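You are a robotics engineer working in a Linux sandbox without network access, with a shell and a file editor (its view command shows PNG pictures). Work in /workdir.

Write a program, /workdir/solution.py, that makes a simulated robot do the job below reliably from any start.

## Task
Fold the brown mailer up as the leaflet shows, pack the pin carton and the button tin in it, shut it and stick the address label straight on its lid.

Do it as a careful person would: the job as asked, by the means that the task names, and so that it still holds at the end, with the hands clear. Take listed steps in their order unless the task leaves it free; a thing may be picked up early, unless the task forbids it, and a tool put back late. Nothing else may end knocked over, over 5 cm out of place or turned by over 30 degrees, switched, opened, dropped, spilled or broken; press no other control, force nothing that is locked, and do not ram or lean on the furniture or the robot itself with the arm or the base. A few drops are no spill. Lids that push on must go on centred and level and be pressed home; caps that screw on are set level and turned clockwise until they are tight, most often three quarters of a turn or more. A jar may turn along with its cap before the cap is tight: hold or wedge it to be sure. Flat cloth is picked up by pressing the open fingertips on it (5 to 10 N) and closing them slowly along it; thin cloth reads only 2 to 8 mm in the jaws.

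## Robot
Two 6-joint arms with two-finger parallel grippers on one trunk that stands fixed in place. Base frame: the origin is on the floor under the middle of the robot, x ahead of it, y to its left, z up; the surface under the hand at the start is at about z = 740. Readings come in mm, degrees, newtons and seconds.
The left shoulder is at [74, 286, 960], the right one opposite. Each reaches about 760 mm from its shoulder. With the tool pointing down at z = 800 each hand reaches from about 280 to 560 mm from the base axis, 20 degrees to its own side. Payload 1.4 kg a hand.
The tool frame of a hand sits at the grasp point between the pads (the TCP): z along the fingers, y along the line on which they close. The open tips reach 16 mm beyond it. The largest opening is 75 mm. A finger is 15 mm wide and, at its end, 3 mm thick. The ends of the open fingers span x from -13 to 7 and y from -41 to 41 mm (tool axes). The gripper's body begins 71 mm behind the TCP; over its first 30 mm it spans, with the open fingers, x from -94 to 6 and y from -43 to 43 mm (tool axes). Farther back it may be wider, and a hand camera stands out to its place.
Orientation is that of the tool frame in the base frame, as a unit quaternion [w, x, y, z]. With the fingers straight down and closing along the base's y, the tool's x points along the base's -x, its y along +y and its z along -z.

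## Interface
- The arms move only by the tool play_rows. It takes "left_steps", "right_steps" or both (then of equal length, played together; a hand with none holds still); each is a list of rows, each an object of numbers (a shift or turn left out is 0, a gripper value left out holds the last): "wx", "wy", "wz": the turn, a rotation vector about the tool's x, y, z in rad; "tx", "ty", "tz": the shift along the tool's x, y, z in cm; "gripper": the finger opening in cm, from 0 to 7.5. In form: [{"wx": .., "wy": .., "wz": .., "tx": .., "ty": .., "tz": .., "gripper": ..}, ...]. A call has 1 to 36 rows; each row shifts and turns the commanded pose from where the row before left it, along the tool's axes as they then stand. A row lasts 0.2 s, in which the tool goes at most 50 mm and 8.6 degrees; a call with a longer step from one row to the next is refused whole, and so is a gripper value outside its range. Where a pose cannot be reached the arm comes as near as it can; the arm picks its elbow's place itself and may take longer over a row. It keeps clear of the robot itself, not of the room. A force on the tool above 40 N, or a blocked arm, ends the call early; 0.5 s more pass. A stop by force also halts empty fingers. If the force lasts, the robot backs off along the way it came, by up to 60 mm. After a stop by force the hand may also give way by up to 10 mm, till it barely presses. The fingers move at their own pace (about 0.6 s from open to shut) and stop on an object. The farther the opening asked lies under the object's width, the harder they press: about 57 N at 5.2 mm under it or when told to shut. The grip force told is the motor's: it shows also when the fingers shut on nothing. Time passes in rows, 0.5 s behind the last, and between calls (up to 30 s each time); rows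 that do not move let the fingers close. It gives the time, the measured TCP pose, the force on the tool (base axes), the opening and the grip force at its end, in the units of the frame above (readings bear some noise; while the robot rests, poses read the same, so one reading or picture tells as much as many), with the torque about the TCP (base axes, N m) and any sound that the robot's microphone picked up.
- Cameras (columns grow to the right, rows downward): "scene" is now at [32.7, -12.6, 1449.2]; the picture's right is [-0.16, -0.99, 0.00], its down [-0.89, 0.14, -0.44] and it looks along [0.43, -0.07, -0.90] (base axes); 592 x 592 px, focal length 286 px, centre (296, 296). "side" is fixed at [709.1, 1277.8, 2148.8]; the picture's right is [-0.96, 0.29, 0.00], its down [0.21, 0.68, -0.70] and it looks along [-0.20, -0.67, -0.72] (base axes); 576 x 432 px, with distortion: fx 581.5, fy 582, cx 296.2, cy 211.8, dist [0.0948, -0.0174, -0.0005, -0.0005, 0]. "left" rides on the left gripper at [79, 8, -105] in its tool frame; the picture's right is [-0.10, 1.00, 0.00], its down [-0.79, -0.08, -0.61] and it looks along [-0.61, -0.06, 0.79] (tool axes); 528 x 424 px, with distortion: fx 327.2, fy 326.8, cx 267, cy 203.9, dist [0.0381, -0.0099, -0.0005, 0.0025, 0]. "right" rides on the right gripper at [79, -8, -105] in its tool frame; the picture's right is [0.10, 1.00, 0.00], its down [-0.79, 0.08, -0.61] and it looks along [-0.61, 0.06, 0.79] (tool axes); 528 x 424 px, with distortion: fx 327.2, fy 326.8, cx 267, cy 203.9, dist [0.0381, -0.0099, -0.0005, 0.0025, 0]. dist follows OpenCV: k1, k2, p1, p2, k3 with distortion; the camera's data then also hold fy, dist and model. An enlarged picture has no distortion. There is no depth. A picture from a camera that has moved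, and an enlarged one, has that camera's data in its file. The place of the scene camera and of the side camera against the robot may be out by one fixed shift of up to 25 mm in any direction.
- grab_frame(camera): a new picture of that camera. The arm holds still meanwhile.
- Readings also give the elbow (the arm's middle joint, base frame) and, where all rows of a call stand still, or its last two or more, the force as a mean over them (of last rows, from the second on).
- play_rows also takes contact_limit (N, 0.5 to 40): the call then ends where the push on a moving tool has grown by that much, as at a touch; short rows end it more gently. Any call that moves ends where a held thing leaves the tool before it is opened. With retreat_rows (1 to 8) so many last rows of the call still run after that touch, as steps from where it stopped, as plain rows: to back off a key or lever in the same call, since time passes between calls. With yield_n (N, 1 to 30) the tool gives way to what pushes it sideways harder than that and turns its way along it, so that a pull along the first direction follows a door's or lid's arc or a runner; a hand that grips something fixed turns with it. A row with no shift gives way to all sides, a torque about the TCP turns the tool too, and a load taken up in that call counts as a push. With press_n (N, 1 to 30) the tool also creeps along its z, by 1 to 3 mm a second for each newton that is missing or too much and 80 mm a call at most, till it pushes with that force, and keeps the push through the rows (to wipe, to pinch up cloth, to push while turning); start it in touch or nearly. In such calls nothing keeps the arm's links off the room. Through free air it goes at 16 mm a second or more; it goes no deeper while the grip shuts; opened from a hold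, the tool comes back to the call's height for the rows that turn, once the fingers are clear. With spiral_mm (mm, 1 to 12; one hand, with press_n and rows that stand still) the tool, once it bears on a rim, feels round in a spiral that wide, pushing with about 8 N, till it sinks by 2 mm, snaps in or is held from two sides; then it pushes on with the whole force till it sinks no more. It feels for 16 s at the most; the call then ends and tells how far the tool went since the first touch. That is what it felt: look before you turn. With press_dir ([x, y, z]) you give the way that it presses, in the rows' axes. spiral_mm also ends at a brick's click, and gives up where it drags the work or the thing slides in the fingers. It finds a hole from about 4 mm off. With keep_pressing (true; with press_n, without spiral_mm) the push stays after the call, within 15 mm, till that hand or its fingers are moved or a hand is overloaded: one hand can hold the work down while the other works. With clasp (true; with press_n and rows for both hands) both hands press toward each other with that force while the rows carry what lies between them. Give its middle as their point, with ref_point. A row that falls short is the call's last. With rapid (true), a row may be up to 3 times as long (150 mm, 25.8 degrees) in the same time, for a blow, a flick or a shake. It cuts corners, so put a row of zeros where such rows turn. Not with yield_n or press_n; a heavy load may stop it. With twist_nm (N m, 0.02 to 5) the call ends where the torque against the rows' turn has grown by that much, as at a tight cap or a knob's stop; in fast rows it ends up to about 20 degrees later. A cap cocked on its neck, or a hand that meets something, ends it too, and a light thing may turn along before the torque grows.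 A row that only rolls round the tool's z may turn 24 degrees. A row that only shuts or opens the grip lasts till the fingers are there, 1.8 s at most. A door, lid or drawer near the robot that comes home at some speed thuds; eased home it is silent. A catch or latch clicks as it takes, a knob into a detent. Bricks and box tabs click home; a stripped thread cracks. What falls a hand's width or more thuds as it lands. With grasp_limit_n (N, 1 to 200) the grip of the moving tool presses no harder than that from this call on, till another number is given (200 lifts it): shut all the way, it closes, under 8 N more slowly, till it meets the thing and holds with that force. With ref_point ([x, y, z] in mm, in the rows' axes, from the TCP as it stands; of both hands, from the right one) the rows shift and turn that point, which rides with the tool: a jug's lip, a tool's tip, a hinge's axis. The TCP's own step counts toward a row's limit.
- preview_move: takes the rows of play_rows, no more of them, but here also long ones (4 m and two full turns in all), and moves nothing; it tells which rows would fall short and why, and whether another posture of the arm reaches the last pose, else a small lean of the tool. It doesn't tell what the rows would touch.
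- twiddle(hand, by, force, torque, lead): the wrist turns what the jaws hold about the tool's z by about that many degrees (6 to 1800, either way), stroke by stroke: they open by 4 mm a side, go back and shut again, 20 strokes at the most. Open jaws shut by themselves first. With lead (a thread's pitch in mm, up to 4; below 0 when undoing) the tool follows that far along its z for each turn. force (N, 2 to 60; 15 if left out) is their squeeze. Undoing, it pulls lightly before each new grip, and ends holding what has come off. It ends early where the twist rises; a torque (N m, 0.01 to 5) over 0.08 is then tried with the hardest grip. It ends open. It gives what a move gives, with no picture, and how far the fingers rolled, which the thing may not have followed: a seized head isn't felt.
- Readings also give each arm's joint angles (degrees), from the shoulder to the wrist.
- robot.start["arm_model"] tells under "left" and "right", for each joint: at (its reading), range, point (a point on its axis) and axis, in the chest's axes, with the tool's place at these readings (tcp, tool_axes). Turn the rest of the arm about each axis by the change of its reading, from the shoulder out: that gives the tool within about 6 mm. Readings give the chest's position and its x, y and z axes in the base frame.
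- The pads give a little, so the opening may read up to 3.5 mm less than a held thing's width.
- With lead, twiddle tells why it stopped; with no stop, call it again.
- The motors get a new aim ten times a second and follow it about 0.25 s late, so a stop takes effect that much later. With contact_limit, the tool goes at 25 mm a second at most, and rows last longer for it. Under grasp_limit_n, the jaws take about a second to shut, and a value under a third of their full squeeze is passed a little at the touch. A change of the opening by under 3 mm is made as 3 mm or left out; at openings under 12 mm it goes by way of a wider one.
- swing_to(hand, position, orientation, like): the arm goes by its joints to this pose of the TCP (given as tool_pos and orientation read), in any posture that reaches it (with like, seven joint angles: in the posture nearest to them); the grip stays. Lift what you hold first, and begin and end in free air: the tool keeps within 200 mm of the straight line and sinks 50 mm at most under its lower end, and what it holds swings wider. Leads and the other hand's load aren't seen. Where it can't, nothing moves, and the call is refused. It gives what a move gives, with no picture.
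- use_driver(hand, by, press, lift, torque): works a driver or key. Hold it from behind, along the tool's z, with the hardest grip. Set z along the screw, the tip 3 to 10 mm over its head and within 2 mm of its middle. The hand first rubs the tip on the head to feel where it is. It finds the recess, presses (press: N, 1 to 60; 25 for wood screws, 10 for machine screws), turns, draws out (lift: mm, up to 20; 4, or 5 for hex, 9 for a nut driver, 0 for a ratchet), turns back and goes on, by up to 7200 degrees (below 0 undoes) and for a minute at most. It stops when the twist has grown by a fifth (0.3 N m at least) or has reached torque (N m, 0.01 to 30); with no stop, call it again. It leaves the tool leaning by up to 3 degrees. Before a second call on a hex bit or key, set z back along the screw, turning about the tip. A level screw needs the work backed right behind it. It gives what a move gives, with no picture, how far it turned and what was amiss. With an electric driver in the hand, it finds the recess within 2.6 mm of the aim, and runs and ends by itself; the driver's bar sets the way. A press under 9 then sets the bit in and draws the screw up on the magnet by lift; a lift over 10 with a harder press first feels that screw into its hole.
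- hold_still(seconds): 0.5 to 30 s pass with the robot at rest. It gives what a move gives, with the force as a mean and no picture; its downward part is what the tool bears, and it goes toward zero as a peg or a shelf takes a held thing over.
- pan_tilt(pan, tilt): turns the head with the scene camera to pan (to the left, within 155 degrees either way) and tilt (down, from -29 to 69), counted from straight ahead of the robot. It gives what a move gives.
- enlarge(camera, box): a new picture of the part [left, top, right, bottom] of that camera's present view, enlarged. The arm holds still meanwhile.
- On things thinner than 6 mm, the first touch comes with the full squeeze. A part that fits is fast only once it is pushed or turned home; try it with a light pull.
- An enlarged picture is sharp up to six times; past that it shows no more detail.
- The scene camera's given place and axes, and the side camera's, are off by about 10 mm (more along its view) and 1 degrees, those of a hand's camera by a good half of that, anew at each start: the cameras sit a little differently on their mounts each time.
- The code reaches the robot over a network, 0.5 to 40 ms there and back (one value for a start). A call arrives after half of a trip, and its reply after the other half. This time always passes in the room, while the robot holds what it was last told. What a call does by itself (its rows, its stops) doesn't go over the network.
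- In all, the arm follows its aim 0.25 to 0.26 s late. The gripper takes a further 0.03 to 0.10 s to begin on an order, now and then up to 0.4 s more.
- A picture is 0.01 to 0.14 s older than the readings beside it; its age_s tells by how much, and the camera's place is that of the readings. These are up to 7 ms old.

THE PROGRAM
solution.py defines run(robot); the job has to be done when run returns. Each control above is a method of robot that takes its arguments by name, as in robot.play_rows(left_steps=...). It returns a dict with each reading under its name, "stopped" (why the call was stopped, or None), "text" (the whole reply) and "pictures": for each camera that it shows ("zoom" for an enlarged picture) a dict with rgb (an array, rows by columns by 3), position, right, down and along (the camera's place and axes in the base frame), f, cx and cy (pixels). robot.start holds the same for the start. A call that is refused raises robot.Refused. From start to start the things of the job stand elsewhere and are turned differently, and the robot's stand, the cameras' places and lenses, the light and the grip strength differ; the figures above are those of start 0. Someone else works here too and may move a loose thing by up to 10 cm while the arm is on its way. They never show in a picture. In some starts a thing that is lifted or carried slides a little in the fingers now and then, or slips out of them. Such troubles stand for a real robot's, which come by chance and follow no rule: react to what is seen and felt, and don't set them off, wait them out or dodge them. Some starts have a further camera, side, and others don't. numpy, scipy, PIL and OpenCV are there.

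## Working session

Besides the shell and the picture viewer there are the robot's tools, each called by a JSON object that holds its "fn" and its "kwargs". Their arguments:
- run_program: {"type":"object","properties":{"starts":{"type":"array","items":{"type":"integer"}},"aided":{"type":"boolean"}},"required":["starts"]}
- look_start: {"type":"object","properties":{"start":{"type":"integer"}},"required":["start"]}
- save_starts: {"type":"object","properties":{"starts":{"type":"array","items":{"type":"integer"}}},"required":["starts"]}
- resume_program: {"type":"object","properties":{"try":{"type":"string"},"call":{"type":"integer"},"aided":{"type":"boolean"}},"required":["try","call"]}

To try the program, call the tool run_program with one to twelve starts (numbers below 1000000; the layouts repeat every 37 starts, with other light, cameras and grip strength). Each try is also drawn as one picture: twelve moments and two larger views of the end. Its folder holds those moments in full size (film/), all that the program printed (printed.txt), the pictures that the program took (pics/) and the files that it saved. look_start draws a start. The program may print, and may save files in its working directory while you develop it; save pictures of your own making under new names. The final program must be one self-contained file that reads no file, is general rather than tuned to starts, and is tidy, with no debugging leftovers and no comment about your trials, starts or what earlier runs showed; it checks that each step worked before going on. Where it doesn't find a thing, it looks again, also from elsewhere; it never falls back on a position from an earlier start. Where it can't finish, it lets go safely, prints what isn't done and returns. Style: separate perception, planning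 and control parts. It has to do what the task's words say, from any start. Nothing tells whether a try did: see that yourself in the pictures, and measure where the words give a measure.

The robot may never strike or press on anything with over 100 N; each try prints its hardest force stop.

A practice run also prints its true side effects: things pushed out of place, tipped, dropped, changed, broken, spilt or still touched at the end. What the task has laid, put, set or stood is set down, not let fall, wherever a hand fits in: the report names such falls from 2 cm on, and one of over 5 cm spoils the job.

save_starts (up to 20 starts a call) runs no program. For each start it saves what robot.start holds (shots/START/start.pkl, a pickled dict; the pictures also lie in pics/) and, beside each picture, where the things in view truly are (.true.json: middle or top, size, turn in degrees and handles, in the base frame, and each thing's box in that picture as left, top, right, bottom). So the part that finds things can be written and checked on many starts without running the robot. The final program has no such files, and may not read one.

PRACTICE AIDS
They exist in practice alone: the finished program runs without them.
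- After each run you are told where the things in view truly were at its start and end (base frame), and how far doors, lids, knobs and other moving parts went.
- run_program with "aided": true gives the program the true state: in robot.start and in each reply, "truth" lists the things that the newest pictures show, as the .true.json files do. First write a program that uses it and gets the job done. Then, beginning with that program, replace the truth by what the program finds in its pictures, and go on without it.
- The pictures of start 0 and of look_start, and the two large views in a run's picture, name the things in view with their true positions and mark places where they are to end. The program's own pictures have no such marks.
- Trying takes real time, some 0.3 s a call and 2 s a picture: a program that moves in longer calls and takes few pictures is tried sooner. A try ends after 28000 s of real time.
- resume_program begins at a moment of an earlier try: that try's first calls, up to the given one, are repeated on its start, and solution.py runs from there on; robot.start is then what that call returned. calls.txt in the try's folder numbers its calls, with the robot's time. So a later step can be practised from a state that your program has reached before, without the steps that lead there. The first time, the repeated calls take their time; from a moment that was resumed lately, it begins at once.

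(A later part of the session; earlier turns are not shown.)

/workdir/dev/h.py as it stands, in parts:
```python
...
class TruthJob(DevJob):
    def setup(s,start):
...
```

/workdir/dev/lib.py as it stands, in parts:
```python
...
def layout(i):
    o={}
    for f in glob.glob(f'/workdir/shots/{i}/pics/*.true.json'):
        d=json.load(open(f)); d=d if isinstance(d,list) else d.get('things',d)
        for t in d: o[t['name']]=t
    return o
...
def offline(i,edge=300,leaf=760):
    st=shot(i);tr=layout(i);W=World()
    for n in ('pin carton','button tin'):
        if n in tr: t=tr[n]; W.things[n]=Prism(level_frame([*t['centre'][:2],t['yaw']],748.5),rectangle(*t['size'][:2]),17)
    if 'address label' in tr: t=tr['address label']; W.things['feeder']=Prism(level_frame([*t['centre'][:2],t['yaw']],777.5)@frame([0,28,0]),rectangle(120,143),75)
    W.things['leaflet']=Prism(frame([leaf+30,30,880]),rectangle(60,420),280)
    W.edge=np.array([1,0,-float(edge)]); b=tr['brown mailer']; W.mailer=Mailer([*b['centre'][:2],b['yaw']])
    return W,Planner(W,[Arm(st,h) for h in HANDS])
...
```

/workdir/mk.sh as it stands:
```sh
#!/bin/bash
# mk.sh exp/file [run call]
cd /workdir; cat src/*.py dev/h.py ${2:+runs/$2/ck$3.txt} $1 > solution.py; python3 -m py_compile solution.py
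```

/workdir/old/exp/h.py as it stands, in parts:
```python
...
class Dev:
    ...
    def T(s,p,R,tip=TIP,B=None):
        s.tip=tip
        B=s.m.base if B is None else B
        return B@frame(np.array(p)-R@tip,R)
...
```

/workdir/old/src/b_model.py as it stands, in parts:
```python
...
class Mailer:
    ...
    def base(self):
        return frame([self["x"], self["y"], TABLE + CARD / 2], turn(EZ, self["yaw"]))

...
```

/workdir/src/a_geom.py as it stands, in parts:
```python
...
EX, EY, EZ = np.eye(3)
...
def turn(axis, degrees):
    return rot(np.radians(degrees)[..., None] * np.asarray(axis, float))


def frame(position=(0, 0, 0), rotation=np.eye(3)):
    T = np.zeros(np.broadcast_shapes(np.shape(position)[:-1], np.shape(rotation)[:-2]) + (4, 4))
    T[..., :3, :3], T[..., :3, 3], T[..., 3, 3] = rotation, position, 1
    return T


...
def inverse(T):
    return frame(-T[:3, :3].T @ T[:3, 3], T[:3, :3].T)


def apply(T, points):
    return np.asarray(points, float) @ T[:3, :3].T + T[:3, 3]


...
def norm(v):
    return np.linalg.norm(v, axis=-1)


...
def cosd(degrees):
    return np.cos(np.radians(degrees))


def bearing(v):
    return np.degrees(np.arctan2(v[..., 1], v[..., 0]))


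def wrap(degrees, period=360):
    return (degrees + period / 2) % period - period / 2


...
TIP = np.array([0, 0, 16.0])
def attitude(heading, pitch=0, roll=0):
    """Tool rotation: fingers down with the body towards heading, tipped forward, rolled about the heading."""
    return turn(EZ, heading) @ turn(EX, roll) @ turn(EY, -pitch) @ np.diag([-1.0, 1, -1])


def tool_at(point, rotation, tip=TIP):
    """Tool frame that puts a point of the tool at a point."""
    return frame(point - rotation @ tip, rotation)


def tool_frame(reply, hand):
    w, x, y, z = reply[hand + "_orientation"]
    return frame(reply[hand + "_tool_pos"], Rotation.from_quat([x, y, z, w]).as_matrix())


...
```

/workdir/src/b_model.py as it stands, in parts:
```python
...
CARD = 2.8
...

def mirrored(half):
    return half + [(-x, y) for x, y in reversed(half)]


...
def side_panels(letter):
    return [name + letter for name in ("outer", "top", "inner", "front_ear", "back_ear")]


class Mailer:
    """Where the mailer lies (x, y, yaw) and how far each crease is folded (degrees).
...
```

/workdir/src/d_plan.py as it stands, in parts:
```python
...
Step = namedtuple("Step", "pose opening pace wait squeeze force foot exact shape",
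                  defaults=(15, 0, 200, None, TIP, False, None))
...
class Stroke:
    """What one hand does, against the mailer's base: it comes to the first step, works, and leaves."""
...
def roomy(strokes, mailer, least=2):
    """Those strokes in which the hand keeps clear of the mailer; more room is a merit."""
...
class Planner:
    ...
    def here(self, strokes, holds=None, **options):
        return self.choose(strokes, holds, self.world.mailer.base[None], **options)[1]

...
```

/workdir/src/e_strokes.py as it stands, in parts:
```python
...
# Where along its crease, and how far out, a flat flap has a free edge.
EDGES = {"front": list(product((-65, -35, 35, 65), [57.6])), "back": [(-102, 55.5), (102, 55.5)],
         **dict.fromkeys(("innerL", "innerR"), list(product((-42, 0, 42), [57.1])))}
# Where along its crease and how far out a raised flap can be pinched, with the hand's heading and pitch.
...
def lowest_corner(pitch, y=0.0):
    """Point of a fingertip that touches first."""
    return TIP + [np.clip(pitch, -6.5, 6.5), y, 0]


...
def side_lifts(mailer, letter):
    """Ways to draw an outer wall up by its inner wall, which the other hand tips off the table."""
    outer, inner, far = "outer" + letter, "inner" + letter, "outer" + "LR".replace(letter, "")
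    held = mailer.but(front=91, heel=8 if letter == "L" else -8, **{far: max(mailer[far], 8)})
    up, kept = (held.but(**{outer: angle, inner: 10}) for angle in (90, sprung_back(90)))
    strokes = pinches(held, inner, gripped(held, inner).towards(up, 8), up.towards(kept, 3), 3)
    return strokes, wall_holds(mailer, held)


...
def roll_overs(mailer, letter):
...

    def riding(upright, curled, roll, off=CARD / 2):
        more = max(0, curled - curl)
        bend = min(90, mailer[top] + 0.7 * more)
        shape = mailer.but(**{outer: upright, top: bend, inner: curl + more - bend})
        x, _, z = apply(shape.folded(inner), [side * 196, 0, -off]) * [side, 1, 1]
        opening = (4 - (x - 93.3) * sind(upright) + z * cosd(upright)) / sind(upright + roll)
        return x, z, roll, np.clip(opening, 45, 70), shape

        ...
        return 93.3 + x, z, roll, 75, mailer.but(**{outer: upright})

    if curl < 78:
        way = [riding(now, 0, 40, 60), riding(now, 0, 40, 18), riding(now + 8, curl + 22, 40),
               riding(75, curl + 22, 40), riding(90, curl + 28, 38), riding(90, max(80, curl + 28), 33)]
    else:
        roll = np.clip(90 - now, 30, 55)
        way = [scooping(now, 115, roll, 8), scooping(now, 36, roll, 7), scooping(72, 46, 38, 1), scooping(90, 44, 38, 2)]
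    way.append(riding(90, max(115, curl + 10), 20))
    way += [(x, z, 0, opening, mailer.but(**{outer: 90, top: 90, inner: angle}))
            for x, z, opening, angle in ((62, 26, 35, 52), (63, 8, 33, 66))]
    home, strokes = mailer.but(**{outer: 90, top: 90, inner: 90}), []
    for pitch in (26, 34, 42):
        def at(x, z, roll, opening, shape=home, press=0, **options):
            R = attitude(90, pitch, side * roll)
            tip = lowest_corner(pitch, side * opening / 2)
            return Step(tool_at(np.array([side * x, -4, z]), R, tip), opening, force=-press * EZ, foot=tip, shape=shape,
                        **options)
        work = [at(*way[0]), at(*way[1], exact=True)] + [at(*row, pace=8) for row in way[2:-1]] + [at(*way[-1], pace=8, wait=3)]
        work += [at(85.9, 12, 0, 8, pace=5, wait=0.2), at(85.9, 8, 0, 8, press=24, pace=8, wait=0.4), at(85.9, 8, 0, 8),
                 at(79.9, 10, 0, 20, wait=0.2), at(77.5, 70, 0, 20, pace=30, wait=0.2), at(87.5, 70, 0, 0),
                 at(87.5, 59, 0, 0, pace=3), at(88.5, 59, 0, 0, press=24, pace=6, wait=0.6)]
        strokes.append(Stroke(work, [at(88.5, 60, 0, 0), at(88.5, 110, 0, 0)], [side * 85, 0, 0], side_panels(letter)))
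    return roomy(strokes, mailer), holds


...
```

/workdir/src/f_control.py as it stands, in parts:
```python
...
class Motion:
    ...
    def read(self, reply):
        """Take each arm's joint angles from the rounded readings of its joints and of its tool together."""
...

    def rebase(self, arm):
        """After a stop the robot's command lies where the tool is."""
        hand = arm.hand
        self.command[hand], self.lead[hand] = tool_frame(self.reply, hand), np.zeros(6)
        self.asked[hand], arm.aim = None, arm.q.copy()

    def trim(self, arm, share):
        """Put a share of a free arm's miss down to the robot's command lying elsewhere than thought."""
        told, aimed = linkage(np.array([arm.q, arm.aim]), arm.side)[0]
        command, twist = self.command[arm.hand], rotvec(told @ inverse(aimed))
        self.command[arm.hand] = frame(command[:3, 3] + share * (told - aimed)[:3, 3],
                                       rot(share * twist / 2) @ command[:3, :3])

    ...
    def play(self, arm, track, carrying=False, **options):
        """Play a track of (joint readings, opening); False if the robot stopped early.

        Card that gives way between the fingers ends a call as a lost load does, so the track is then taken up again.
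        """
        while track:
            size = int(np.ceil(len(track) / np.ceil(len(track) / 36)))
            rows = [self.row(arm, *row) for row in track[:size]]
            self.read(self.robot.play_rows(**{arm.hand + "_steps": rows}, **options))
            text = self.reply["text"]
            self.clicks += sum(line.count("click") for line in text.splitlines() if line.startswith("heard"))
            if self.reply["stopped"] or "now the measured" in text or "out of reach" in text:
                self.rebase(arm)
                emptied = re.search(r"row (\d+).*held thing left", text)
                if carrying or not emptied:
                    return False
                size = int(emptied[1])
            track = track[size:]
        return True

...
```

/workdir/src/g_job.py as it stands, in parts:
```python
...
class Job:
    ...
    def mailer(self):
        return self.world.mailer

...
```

{"fn": "resume_program", "kwargs": {"try": "071_start28", "call": 280, "aided": true}}

```text
start 28: the program ran to its end; ended at 918 s after 34 calls; force stops 0; side effects: none; picture: runs/072_start28/film.png
truly, at the start (base frame, mm): brown mailer middle [403.0, -1.0, 741.0], turned -98.0 degrees; pin carton middle [676.0, 223.0, 748.0], turned -140.0 degrees; brown mailer inside top [406.0, -2.0, 743.0], turned -98.0 degrees; button tin middle [388.0, 336.0, 748.0], turned 18.0 degrees; address label middle [608.0, -337.0, 815.0], turned -78.0 degrees; brown mailer right front ear middle [307.0, -103.0, 741.0], turned to -0.0 degrees (shut 90.0, open 0.0); brown mailer left front ear middle [337.0, 122.0, 741.0], turned to -0.0 degrees (shut 90.0, open 0.0); brown mailer right outer wall middle [386.0, -123.0, 741.0], turned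 to -0.0 degrees (shut 90.0, open 0.0); brown mailer left wall top middle [423.0, 152.0, 741.0], turned to 0.0 degrees (shut 90.0, open 0.0); brown mailer left inner wall middle [427.0, 184.0, 741.0], turned to 0.0 degrees (shut 90.0, open 0.0); brown mailer left outer wall middle [419.0, 120.0, 741.0], turned to -0.0 degrees (shut 90.0, open 0.0); brown mailer right wall top middle [382.0, -155.0, 741.0], turned to 0.0 degrees (shut 90.0, open 0.0); brown mailer front wall middle [321.0, 10.0, 741.0], turned to -0.0 degrees (shut 90.0, open 0.0); brown mailer right inner wall middle [378.0, -186.0, 741.0], turned to 0.0 degrees (shut 90.0, open 0.0); brown mailer right back ear middle [468.0, -125.0, 741.0], turned to 0.0 degrees (shut 90.0, open 0.0); brown mailer left back ear middle [498.0, 101.0, 741.0], turned to 0.0 degrees (shut 90.0, open 0.0)
truly, at the end (base frame, mm): brown mailer middle [438.0, 1.0, 741.0], turned -90.0 degrees; pin carton middle [676.0, 223.0, 748.0], turned -140.0 degrees; brown mailer inside top [442.0, 1.0, 743.0], turned -90.0 degrees; button tin middle [388.0, 336.0, 748.0], turned 18.0 degrees; address label middle [608.0, -337.0, 815.0], turned -78.0 degrees; brown mailer right wall top middle [439.0, -90.0, 800.0], turned to 85.3 degrees (shut 90.0, open 0.0); brown mailer right front ear middle [409.0, -90.0, 769.0], turned to 89.5 degrees (shut 90.0, open 0.0); brown mailer right inner wall middle [439.0, -86.0, 772.0], turned to 93.9 degrees (shut 90.0, open 0.0); brown mailer right outer wall middle [439.0, -93.0, 771.0], turned to 89.5 degrees (shut 90.0, open 0.0); brown mailer front wall middle [385.0, 0.0, 770.0], turned to 91.0 degrees (shut 90.0, open 0.0); brown mailer right lid wing middle [496.0, -102.0, 853.0],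 turned to -0.3 degrees (shut 90.0, open 0.0); brown mailer right back ear middle [470.0, -89.0, 770.0], turned to 89.5 degrees (shut 90.0, open 0.0); brown mailer lid middle [496.0, 1.0, 852.0], turned to -0.5 degrees (shut 90.0, open 0.0); brown mailer tuck flap middle [498.0, 1.0, 930.0], turned to 0.0 degrees (shut 90.0, open 0.0); brown mailer back wall middle [493.0, 1.0, 771.0], turned to 88.7 degrees (shut 90.0, open 0.0); brown mailer left front ear middle [408.0, 91.0, 769.0], turned to 88.4 degrees (shut 90.0, open 0.0)
truly, parts that move: brown mailer right front ear turns from 90 (shut) to 0 (open) degrees: -0 at the start, -0 to 89.9 on the way, 89.5 at the end; brown mailer left front ear turns from 90 (shut) to 0 (open) degrees: -0 at the start, -0 to 90 on the way, 88.4 at the end; brown mailer right outer wall turns from 90 (shut) to 0 (open) degrees: -0 at the start, -0 to 90.4 on the way, 89.5 at the end; brown mailer left wall top turns from 90 (shut) to 0 (open) degrees: 0 at the start, -1.5 to 60.5 on the way, 32.6 at the end; brown mailer left inner wall turns from 90 (shut) to 0 (open) degrees: 0 at the start, 0 to 140.6 on the way, 82.5 at the end; brown mailer left outer wall turns from 90 (shut) to 0 (open) degrees: -0 at the start, -0 to 90.5 on the way, 50.6 at the end; brown mailer right wall top turns from 90 (shut) to 0 (open) degrees: 0 at the start, 0 to 88.3 on the way, 85.3 at the end; brown mailer front wall turns from 90 (shut) to 0 (open) degrees: -0 at the start, -0 to 91.1 on the way, 91 at the end
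r tip=[89. -9. 35.] e=[-1.  1.  1.] F=[-2.  1.  0.] w=36/0 B=[0. 0.],0,0 
    287 r tip=[91. -9. 35.] e=[-2.  1.  1.] F=[-2.  1. -0.] w=9/55 B=[-3.  0.],0,0 iR=94
    288 r tip=[91. -9. 34.] e=[-13.  14.   9.] F=[-3.  3.  9.] w=9/55 B=[-2. -1.],0,0 
    291 l tip=[-189.    5.   60.] e=[-1. -1.  0.] F=[-0. -1. -1.] w=45/0 B=[-2. -1.],1,0 
    292 l tip=[-145.    6.   71.] e=[ 0.  1. -2.] F=[-1.  1. -2.] w=45/0 B=[-2. -1.],1,0 iL=45 oL=55 beL=86
    293 l tip=[-102.    6.   79.] e=[-1.  1. -1.] F=[-2. -2.  2.] w=45/0 B=[-2. -1.],1,0 iL=50 tL=3 oL=79 beL=88
    294 l tip=[-76.   8.  70.] e=[1. 3. 1.] F=[-3. -2.  2.] w=50/0 B=[-2. -2.],1,0 iL=59 tL=5 oL=90 beL=90
    295 l tip=[-74.   8.  62.] e=[1. 3. 3.] F=[-2. -3.  2.] w=54/0 B=[-1. -1.],1,0 tL=8 iL=70
    296 l tip=[-73.   9.  45.] e=[3. 4. 4.] F=[-3. -3.  2.] w=48/1 B=[-0. -1.],1,0 iL=98 tL=11
   ! 297 ['stopped in row 7 (left hand): the held thing left the tool; the commanded pose is now the measured one']
    298 l tip=[-80.   2.  34.] e=[7. 7. 5.] F=[-1. -2.  3.] w=36/1 B=[7. 4.],-2,0 iL=130 tL=8 oL=88
    299 l tip=[-80.   0.  13.] e=[4. 3. 3.] F=[ 1. -0.  2.] w=33/1 B=[4. 3.],-1,0 iL=141 oL=90
    300 l tip=[-90.  -1.  13.] e=[ 2. -1. -1.] F=[ 5.  5. -4.] w=9/20 B=[2. 1.],-1,0 iL=123 tL=56
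    301 l tip=[-95.  -6.   6.] e=[15. 28. 16.] F=[-1. -2. 25.] w=9/19 B=[ 2. -0.],0,0 iL=119 tL=60
    302 l tip=[-92.   0.  11.] e=[ 0. -2.  0.] F=[-1. -2.  2.] w=9/19 B=[ 2. -0.],0,0 
    303 l tip=[-90.  -1.  12.] e=[ 1. -0. -1.] F=[ 2. -1. -2.] w=20/0 B=[1. 1.],-1,0 iL=120 tL=52
    304 l tip=[-91.  -0.  72.] e=[-2.  1. -1.] F=[ 1.  1. -3.] w=20/0 B=[2. 1.],-1,0 iL=82 tL=33 feL=88 oL=52 beL=85
    305 l tip=[-91.  -0.  72.] e=[-2.  1. -1.] F=[ 3.  3. -1.] w=0/42 B=[2. 1.],-1,0 
    306 l tip=[-92.  -1.  63.] e=[-1. -0.  1.] F=[ 0. -1.  2.] w=0/42 B=[3. 1.],-1,0 iL=86
    307 l tip=[-96.  -7.  55.] e=[10. 28. 16.] F=[-2. -0. 24.] w=0/42 B=[3. 1.],-1,0 iL=88
    308 l tip=[-93.  -1.  61.] e=[-1. -1. -2.] F=[-1. -0. -1.] w=0/43 B=[3. 1.],-1,0 
    309 l tip=[-93.  -2. 111.] e=[-1. -1. -1.] F=[-1. -1. -3.] w=0/42 B=[3. 1.],-1,0 iL=82
    311 r tip=[93. -9. 43.] e=[-6. 12.  9.] F=[ 0. -1. -4.] w=9/55 B=[-8. 15.],-2,3 
    312 r tip=[90. -9. 46.] e=[-8. 16. 12.] F=[-1.  2. -3.] w=36/0 B=[-8. 16.],-1,0 tR=85
    313 r tip=[ 92. -67. 107.] e=[-7. 12.  8.] F=[-3.  4. -1.] w=36/0 B=[-8. 16.],-1,0 
#314 t=918 [438.   1. -90.] front=91 back=89 oR=90 tR=85 iR=94 beR=90 feR=90 oL=51 tL=33 iL=82 beL=85 feL=88 
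real 103 cpu 1
```

```bash
cd /workdir && python3 - <<'EOF'
s=open('src/f_control.py').read()
i=s.index('            if self.reply["stopped"] or'); k=s.index('            track = track[size:]')
s=s[:i]+'''            if self.reply["stopped"]:
                other = self.arms[arm is self.arms[0]]
                held, emptied = other.aim, re.search(r"row (\\d+).*held thing left", text)
                self.rebase(*self.arms)
                if carrying or not emptied or not self.play(other, [(held, None)] * 2, carrying=True):
                    return False
                size = int(emptied[1])
            elif "now the measured" in text or "out of reach" in text:
                self.rebase(arm)
                return False
'''+s[k:]
i=s.index('    def rebase'); k=s.index('    def trim')
s=s[:i]+'''    def rebase(self, *arms):
        """After a stop the robot's commands lie where the tools are."""
        for arm in arms:
            self.command[arm.hand], self.lead[arm.hand] = tool_frame(self.reply, arm.hand), np.zeros(6)
            self.asked[arm.hand], arm.aim = None, arm.q.copy()

'''+s[k:]
open('src/f_control.py','w').write(s)
s=open('src/e_strokes.py').read()
s=s.replace("{outer: angle, inner: 10}","{outer: angle, inner: 4}")
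open('src/e_strokes.py','w').write(s)
EOF
cat > exp/t9.py <<'EOF'
JOB=TruthJob
def main(j,spy):
    j.setup(28); mo=j.motion; arm=j.arms[0]; H='left'
    def rep(tag,r):
        mo.read(r); m=spy.mailer(); iB=inverse(m.base)
        print(tag,'tip',apply(iB@arm.pose,TIP).round(),'F',(iB[:3,:3]@r[H+'_ft_force']).round(),f"w={arm.opening:.1f}/{r[H+'_finger_force']:.0f}",[spy.seen.get(k) for k in ('topL','innerL')])
    def mv(d,n=2,g=None,hand=H,**kw):
        R=tool_frame(mo.reply,hand)[:3,:3]; t=R.T@spy.mailer().base[:3,:3]@np.array(d,float)/10/n
        rows=[dict(tx=t[0],ty=t[1],tz=t[2],**({} if g is None else dict(gripper=g))) for _ in range(n)]
        return spy.play_rows(**{hand+'_steps':rows},**kw)
    for N in (7,11,15,20):
        rep('open',mv([0,0,0],3,g=1.4,grasp_limit_n=200))
        z=apply(inverse(spy.mailer().base)@arm.pose,TIP)[2]
        mv([0,0,24-z],3)
        rep(f'N{N}',mv([0,0,0],5,g=0,grasp_limit_n=N))
        tot=0
        for d in (10,6,6):
            r=mv([0,0,-d],3); tot+=d; rep('dn',r)
            if r['stopped']: tot=0; break
            if r[H+'_ft_force'][2]>29: break
        mv([0,0,min(tot,r[H+'_ft_force'][2]/1.8)],3)
EOF
./mk.sh exp/t9.py
```

```text
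(no output)
```

{"fn": "resume_program", "kwargs": {"try": "072_start28", "call": 300, "aided": true}}

```text
start 28: the program ran to its end; ended at 924 s after 28 calls; force stops 0; side effects: pc box right side is still touched; pc box right inner is still touched; pc box left side is still touched; pc box left inner is still touched; picture: runs/073_start28/film.png
truly, at the start (base frame, mm): brown mailer middle [403.0, -1.0, 741.0], turned -98.0 degrees; pin carton middle [676.0, 223.0, 748.0], turned -140.0 degrees; brown mailer inside top [406.0, -2.0, 743.0], turned -98.0 degrees; button tin middle [388.0, 336.0, 748.0], turned 18.0 degrees; address label middle [608.0, -337.0, 815.0], turned -78.0 degrees; brown mailer right front ear middle [307.0, -103.0, 741.0], turned to -0.0 degrees (shut 90.0, open 0.0); brown mailer left front ear middle [337.0, 122.0, 741.0], turned to -0.0 degrees (shut 90.0, open 0.0); brown mailer right outer wall middle [386.0, -123.0, 741.0], turned to -0.0 degrees (shut 90.0, open 0.0); brown mailer left wall top middle [423.0, 152.0, 741.0], turned to 0.0 degrees (shut 90.0, open 0.0); brown mailer left inner wall middle [427.0, 184.0, 741.0], turned to 0.0 degrees (shut 90.0, open 0.0); brown mailer left outer wall middle [419.0, 120.0, 741.0], turned to -0.0 degrees (shut 90.0, open 0.0); brown mailer right wall top middle [382.0, -155.0, 741.0], turned to 0.0 degrees (shut 90.0, open 0.0); brown mailer front wall middle [321.0, 10.0, 741.0], turned to -0.0 degrees (shut 90.0, open 0.0); brown mailer right inner wall middle [378.0, -186.0, 741.0], turned to 0.0 degrees (shut 90.0, open 0.0); brown mailer right back ear middle [468.0, -125.0, 741.0], turned to 0.0 degrees (shut 90.0, open 0.0); brown mailer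 left back ear middle [498.0, 101.0, 741.0], turned to 0.0 degrees (shut 90.0, open 0.0)
truly, at the end (base frame, mm): brown mailer middle [423.0, -9.0, 742.0], turned -90.0 degrees; pin carton middle [676.0, 223.0, 748.0], turned -140.0 degrees; brown mailer inside top [427.0, -9.0, 743.0], turned -90.0 degrees; button tin middle [388.0, 336.0, 748.0], turned 18.0 degrees; address label middle [608.0, -337.0, 815.0], turned -78.0 degrees; brown mailer left inner wall middle [422.0, 78.0, 774.0], turned to 119.6 degrees (shut 90.0, open 0.0); brown mailer left outer wall middle [422.0, 84.0, 771.0], turned to 90.4 degrees (shut 90.0, open 0.0); brown mailer right front ear middle [394.0, -99.0, 769.0], turned to 89.5 degrees (shut 90.0, open 0.0); brown mailer right wall top middle [423.0, -99.0, 800.0], turned to 86.6 degrees (shut 90.0, open 0.0); brown mailer right outer wall middle [423.0, -102.0, 771.0], turned to 89.8 degrees (shut 90.0, open 0.0); brown mailer left back ear middle [453.0, 81.0, 770.0], turned to 89.9 degrees (shut 90.0, open 0.0); brown mailer front wall middle [369.0, -9.0, 770.0], turned to 91.1 degrees (shut 90.0, open 0.0); brown mailer left lid wing middle [479.0, 95.0, 853.0], turned to 0.2 degrees (shut 90.0, open 0.0); brown mailer right lid wing middle [481.0, -111.0, 853.0], turned to -0.3 degrees (shut 90.0, open 0.0); brown mailer back wall middle [477.0, -8.0, 771.0], turned to 88.8 degrees (shut 90.0, open 0.0); brown mailer lid middle [480.0, -8.0, 852.0], turned to -0.8 degrees (shut 90.0, open 0.0)
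truly, parts that move: brown mailer right front ear turns from 90 (shut) to 0 (open) degrees: -0 at the start, -0 to 89.5 on the way, 89.5 at the end; brown mailer left front ear turns from 90 (shut) to 0 (open) degrees: -0 at the start, -0 to 90.1 on the way, 89.9 at the end; brown mailer right outer wall turns from 90 (shut) to 0 (open) degrees: -0 at the start, -0 to 90.4 on the way, 89.8 at the end; brown mailer left wall top turns from 90 (shut) to 0 (open) degrees: 0 at the start, -1.4 to 60.5 on the way, 60 at the end; brown mailer left inner wall turns from 90 (shut) to 0 (open) degrees: 0 at the start, 0 to 140.6 on the way, 119.6 at the end; brown mailer left outer wall turns from 90 (shut) to 0 (open) degrees: -0 at the start, -0 to 90.5 on the way, 90.4 at the end; brown mailer right wall top turns from 90 (shut) to 0 (open) degrees: 0 at the start, 0 to 87.2 on the way, 86.6 at the end; brown mailer front wall turns from 90 (shut) to 0 (open) degrees: -0 at the start, -0 to 91.1 on the way, 91.1 at the end
open tip [-90.  -0.  13.] F [ 2.  1. -0.] w=13.9/1 [52.7, 122.1]
N7 tip [-89.  -2.  23.] F [ 0. -0.  0.] w=10.9/4 [53.2, 122.9]
dn tip [-91.  -2.  19.] F [-0. -1.  2.] w=8.6/18 [57.3, 122.0]
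dn tip [-91.  -3.  17.] F [-4. -7. 18.] w=8.6/19 [58.9, 120.6]
dn tip [-91.  -2.  14.] F [-3. -8. 27.] w=8.9/21 [60.0, 119.5]
open tip [-89.  -1.  17.] F [ 1. -2. -2.] w=13.9/0 [52.2, 121.0]
N11 tip [-90.  -2.  23.] F [ 1. -1.  0.] w=8.9/18 [56.7, 122.2]
dn tip [-90.  -2.  20.] F [-1. -1.  6.] w=8.6/13 [58.8, 120.7]
dn tip [-90.  -2.  19.] F [-1. -3. 18.] w=8.9/14 [59.8, 119.7]
dn tip [-90.  -0.  12.] F [-2. -5. 15.] w=8.9/10 [60.4, 119.1]
open tip [-91.   1.  13.] F [-0. -0. -0.] w=13.9/0 [55.7, 120.1]
N15 tip [-90.  -1.  21.] F [ 4.  5. -1.] w=9.6/10 [56.2, 121.9]
dn tip [-91.   0.  18.] F [-1. -2.  8.] w=8.2/31 [58.2, 121.2]
dn tip [-91.  -1.  17.] F [-4. -7. 23.] w=8.2/30 [58.9, 120.6]
dn tip [-93.  -2.  14.] F [-3. -8. 31.] w=8.2/31 [59.6, 119.9]
open tip [-89.  -0.  18.] F [ 0. -1. -1.] w=14.5/0 [53.4, 119.5]
N20 tip [-90.   1.  24.] F [3. 4. 0.] w=8.6/26 [56.8, 122.4]
dn tip [-90.   0.  22.] F [-1. -3. 12.] w=8.2/26 [58.2, 121.2]
dn tip [-92.   1.  21.] F [-5. -9. 26.] w=8.6/27 [59.3, 120.2]
dn tip [-93.  -2.  17.] F [ -4. -10.  32.] w=8.6/27 [60.0, 119.6]
real 73 cpu 1
```

```bash
cd /workdir && python3 - <<'EOF'
s=open('src/e_strokes.py').read()
s=s.replace('''"back": [(-102, 55.5), (102, 55.5)],
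         **dict.fromkeys(("innerL", "innerR"), list(product((-42, 0, 42), [57.1])))}''','''"back": [(-102, 55.5), (102, 55.5)]}''')
s=s.replace("def riding(upright, curled, roll, off=CARD / 2):","def riding(upright, curled, roll, off=CARD / 2, out=190):").replace("[side * 196, 0, -off]","[side * out, 0, -off]").replace("way.append(riding(90, max(115, curl + 10), 20))","way.append(riding(90, max(115, curl + 10), 20, out=196))")
i=s.index("        work += [at(85.9, 12"); k=s.index("        strokes.append(Stroke(work, [at(88.5")
s=s[:i]+'''        work.append(at(86.9, 12, 0, 6, pace=5, wait=0.2))
        for snug in (8, 8.5, 7.5):  # sliding down the double wall draws the tabs into their slots
            work += [at(81.9, 12, 0, 16, wait=0.2), at(81.9, 16, 0, 16), at(89.9 - snug / 2, 16, 0, snug, wait=0.2),
                     at(89.9 - snug / 2, 14, 0, snug, press=27, pace=8), at(89.9 - snug / 2, 6, 0, snug)]
        work += [at(79.9, 10, 0, 20, wait=0.2), at(77.5, 70, 0, 20, pace=30, wait=0.2), at(87.5, 70, 0, 0),
                 at(87.5, 59, 0, 0, pace=3), at(88.5, 59, 0, 0, press=24, pace=6, wait=0.6)]
'''+s[k:]
s+='''

def item_grip(pitch, heading=0):
    """Tool frame, against an item's middle, in which the fingers lie against its long sides."""
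    return tool_at(np.array([-5 * cosd(heading), 0, -4.5]), attitude(heading, pitch), lowest_corner(pitch))


def item_picks(mailer, item, squeeze, pitches):
    """Ways to pick an item up."""
    strokes, T = [], inverse(mailer.base) @ item.T
    for pitch, heading in product(pitches, (0, 180)):
        def at(up, opening, **options):
            return Step(frame(up * EZ) @ T @ item_grip(pitch, heading), opening, **options)
        work = [at(60, 75), at(24, 75, exact=True), at(0, 75, pace=6), at(0, 0, squeeze=squeeze, wait=1.6)]
        strokes.append(Stroke(work, [at(22, 0, squeeze=squeeze, pace=6)]))
    return strokes


def item_drops(mailer, grip, width, squeeze, x):
    """Ways to set a held item down lengthwise on the mailer's floor."""
    strokes = []
    for yaw in (90, -90):
        def at(up, opening=0, aside=0, **options):
            spot = [x - aside * np.sign(x), 2.5 - max(0, up - 70) / 2, CARD / 2 + ITEM_HEIGHT / 2 + up]
            return Step(frame(spot, turn(EZ, yaw)) @ grip, opening or width, squeeze=squeeze, **options)
        work = [at(95), at(66, exact=True), at(10, pace=8), at(-1, pace=3)]
        strokes.append(Stroke(work, [at(0, width + 7, 1, wait=0.6), at(24, width + 7, 1, pace=6), at(95, width + 7, 8)], [x, 0, 0],
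                              side_panels("R" if x > 0 else "L")))
    return roomy(strokes, mailer)
'''
open('src/e_strokes.py','w').write(s)
s=open('src/b_model.py').read()
s=s.replace('''

def mirrored''','''ITEM_HEIGHT = 17.0
ITEMS = {"pin carton": (90, 52), "button tin": (80, 50)}


def mirrored''',1)
open('src/b_model.py','w').write(s)
EOF
grep -n -B3 -A3 ITEM_HEIGHT src/b_model.py
cat > /tmp/a.py <<'EOF'
exec(open('/workdir/dev/lib.py').read())
box=dict(front=90,back=89,**{n:90 for l in 'LR' for n in side_panels(l)})
for i in range(37):
    W,P=offline(i); W.mailer=m=Mailer([430,-60,-90],**box); o=[]
    tr=layout(i)
    for n in ITEMS:
        if n not in W.things: o.append('?'); continue
        it=W.things[n]; d=it.T[:3,3]-P.arms[0].shoulder
        ok=[p for p in (-10,0,12,26,32,38,50,60) if P.here(item_picks(m,it,7,[p]),spare=[n])]
        o.append(f"{tr[n]['size']} {it.T[:2,3]} d={norm(d[:2]):.0f} h={wrap(bearing(it.T[:3,0])-bearing(d),180):4.0f} {ok[:1]+ok[-1:]}")
    print(i,*o,'sep',round(norm(W.things['pin carton'].T[:3,3]-W.things['button tin'].T[:3,3])) if '?' not in o else '')
for p in (20,26,32,38,44):
    print(p,[ (len(S),[round(s.merit) for s in S],P.here(S,arms=P.arms[:1]) is not None) for x in (-33,33) for S in [item_drops(m,item_grip(p),52,7,x)]])
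EOF
time python3 /tmp/a.py
```

```text
6-TABLE_FRICTION = 0.35
7-CARD = 2.8
8-CREASE_SPRING = 0.0115  # N mm for each degree and each mm of a crease's length
9:ITEM_HEIGHT = 17.0
10-ITEMS = {"pin carton": (90, 52), "button tin": (80, 50)}
11-
12-
0 [90.0, 52.0, 17.0] [350. 340.] d=293 h=  45 [-10, 38] [80.0, 50.0, 17.0] [272. 108.] d=286 h= -11 [-10, 26] sep 245
1 [90.0, 52.0, 17.0] [509. 314.] d=449 h= -86 [-10, 38] [80.0, 50.0, 17.0] [382. 321.] d=323 h=  28 [-10, 38] sep 127
2 [90.0, 52.0, 17.0] [539. 428.] d=496 h=   1 [12, 38] [80.0, 50.0, 17.0] [403. 462.] d=379 h= -61 [-10, 38] sep 140
3 [90.0, 52.0, 17.0] [678. 244.] d=621 h=   4 [38, 38] [80.0, 50.0, 17.0] [474. 254.] d=417 h= -85 [-10, 38] sep 204
4 [90.0, 52.0, 17.0] [405. 366.] d=351 h= -50 [-10, 38] [80.0, 50.0, 17.0] [256. 284.] d=197 h= -28 [-10, -10] sep 170
5 [90.0, 52.0, 17.0] [554. 244.] d=497 h= -83 [-10, 38] [80.0, 50.0, 17.0] [244. 253.] d=190 h=  -5 [] sep 310
6 [90.0, 52.0, 17.0] [483. 404.] d=436 h= -17 [-10, 38] [80.0, 50.0, 17.0] [242. 442.] d=231 h= -52 [-10, 38] sep 244
7 [90.0, 52.0, 17.0] [664. 452.] d=623 h=  56 [] [80.0, 50.0, 17.0] [366. 320.] d=307 h=  75 [-10, 38] sep 326
8 [90.0, 52.0, 17.0] [532. 255.] d=474 h=  11 [0, 38] [80.0, 50.0, 17.0] [278. 304.] d=218 h= -25 [-10, 0] sep 259
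9 [90.0, 52.0, 17.0] [398. 413.] d=356 h=   7 [-10, 38] [80.0, 50.0, 17.0] [491. 296.] d=431 h=  -0 [-10, 38] sep 149
10 [90.0, 52.0, 17.0] [597. 151.] d=557 h=  -9 [26, 38] [80.0, 50.0, 17.0] [308. 202.] d=267 h= -14 [-10, 32] sep 293
11 [90.0, 52.0, 17.0] [522. 411.] d=475 h=  51 [0, 38] [80.0, 50.0, 17.0] [391. 323.] d=332 h=  39 [-10, 38] sep 158
12 [90.0, 52.0, 17.0] [384. 440.] d=353 h=  47 [-10, 38] [80.0, 50.0, 17.0] [520. 343.] d=462 h=  35 [0, 38] sep 167
13 [90.0, 52.0, 17.0] [402. 407.] d=358 h=  65 [-10, 38] [80.0, 50.0, 17.0] [505. 366.] d=450 h=  52 [-10, 38] sep 111
14 [90.0, 52.0, 17.0] [534. 418.] d=488 h= -27 [12, 38] [80.0, 50.0, 17.0] [485. 198.] d=437 h= -55 [-10, 38] sep 225
15 [90.0, 52.0, 17.0] [481. 477.] d=457 h=  81 [-10, 38] [80.0, 50.0, 17.0] [281. 433.] d=258 h=  84 [-10, 38] sep 205
16 [90.0, 52.0, 17.0] [324. 528.] d=349 h=  87 [-10, 38] [80.0, 50.0, 17.0] [280. 412.] d=247 h= -23 [-10, -10] sep 124
17 [90.0, 52.0, 17.0] [598. 480.] d=567 h= -66 [] [80.0, 50.0, 17.0] [461. 571.] d=484 h= -47 [0, 38] sep 164
18 [90.0, 52.0, 17.0] [417. 452.] d=388 h=  65 [-10, 38] [80.0, 50.0, 17.0] [336. 335.] d=278 h= -45 [-10, 38] sep 142
19 [90.0, 52.0, 17.0] [464. 425.] d=423 h=  28 [-10, 38] [80.0, 50.0, 17.0] [345. 390.] d=299 h=  59 [-10, 38] sep 124
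20 [90.0, 52.0, 17.0] [608. 319.] d=548 h= -67 [32, 38] [80.0, 50.0, 17.0] [398. 484.] d=385 h=  51 [-10, 38] sep 267
21 [90.0, 52.0, 17.0] [581. 404.] d=531 h=  42 [26, 38] [80.0, 50.0, 17.0] [404. 391.] d=356 h= -53 [-10, 38] sep 177
22 [90.0, 52.0, 17.0] [472. 346.] d=415 h=  26 [-10, 38] [80.0, 50.0, 17.0] [323. 369.] d=272 h=  76 [-10, 38] sep 151
23 [90.0, 52.0, 17.0] [558. 315.] d=498 h= -57 [12, 38] [80.0, 50.0, 17.0] [685. 337.] d=626 h=   7 [38, 38] sep 129
24 [90.0, 52.0, 17.0] [471. 251.] d=414 h=  19 [-10, 38] [80.0, 50.0, 17.0] [342. 237.] d=289 h=  15 [-10, 38] sep 130
25 [90.0, 52.0, 17.0] [549. 375.] d=495 h= -11 [12, 38] [80.0, 50.0, 17.0] [357. 321.] d=298 h=  -9 [-10, 38] sep 199
26 [90.0, 52.0, 17.0] [488. 554.] d=498 h= -77 [-10, 38] [80.0, 50.0, 17.0] [367. 455.] d=344 h=  23 [-10, 38] sep 156
27 [90.0, 52.0, 17.0] [492. 171.] d=451 h=  20 [0, 38] [80.0, 50.0, 17.0] [476. 302.] d=416 h=  30 [-10, 38] sep 132
28 [90.0, 52.0, 17.0] [676. 223.] d=621 h=  47 [] [80.0, 50.0, 17.0] [388. 336.] d=330 h=  12 [-10, 38] sep 309
29 [90.0, 52.0, 17.0] [379. 414.] d=339 h= -83 [-10, 38] [80.0, 50.0, 17.0] [517. 455.] d=483 h= -57 [0, 38] sep 144
30 [90.0, 52.0, 17.0] [626. 291.] d=566 h=  70 [] [80.0, 50.0, 17.0] [517. 246.] d=460 h= -62 [-10, 38] sep 118
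31 [90.0, 52.0, 17.0] [448. 346.] d=391 h=  51 [-10, 38] [80.0, 50.0, 17.0] [352. 228.] d=301 h=  29 [-10, 38] sep 152
32 [90.0, 52.0, 17.0] [443. 397.] d=395 h=   2 [-10, 38] [80.0, 50.0, 17.0] [376. 526.] d=388 h= -76 [-10, 38] sep 145
33 [90.0, 52.0, 17.0] [409. 556.] d=433 h= -76 [-10, 38] [80.0, 50.0, 17.0] [296. 508.] d=315 h=  80 [-10, 38] sep 123
34 [90.0, 52.0, 17.0] [420. 236.] d=366 h=  60 [-10, 38] [80.0, 50.0, 17.0] [359. 361.] d=305 h=  89 [-10, 38] sep 139
35 [90.0, 52.0, 17.0] [589. 404.] d=539 h= -70 [-10, 38] [80.0, 50.0, 17.0] [394. 423.] d=356 h= -28 [-10, 38] sep 196
36 [90.0, 52.0, 17.0] [542. 358.] d=485 h=  74 [-10, 38] [80.0, 50.0, 17.0] [339. 503.] d=345 h= -38 [-10, 38] sep 249
20 [(0, [], False), (0, [], False)]
26 [(1, [25], True), (1, [25], True)]
32 [(1, [34], True), (1, [34], True)]
38 [(1, [19], True), (1, [19], True)]
44 [(0, [], False), (0, [], False)]
real	0m1.943s
user	0m1.836s
sys	0m0.190s
```

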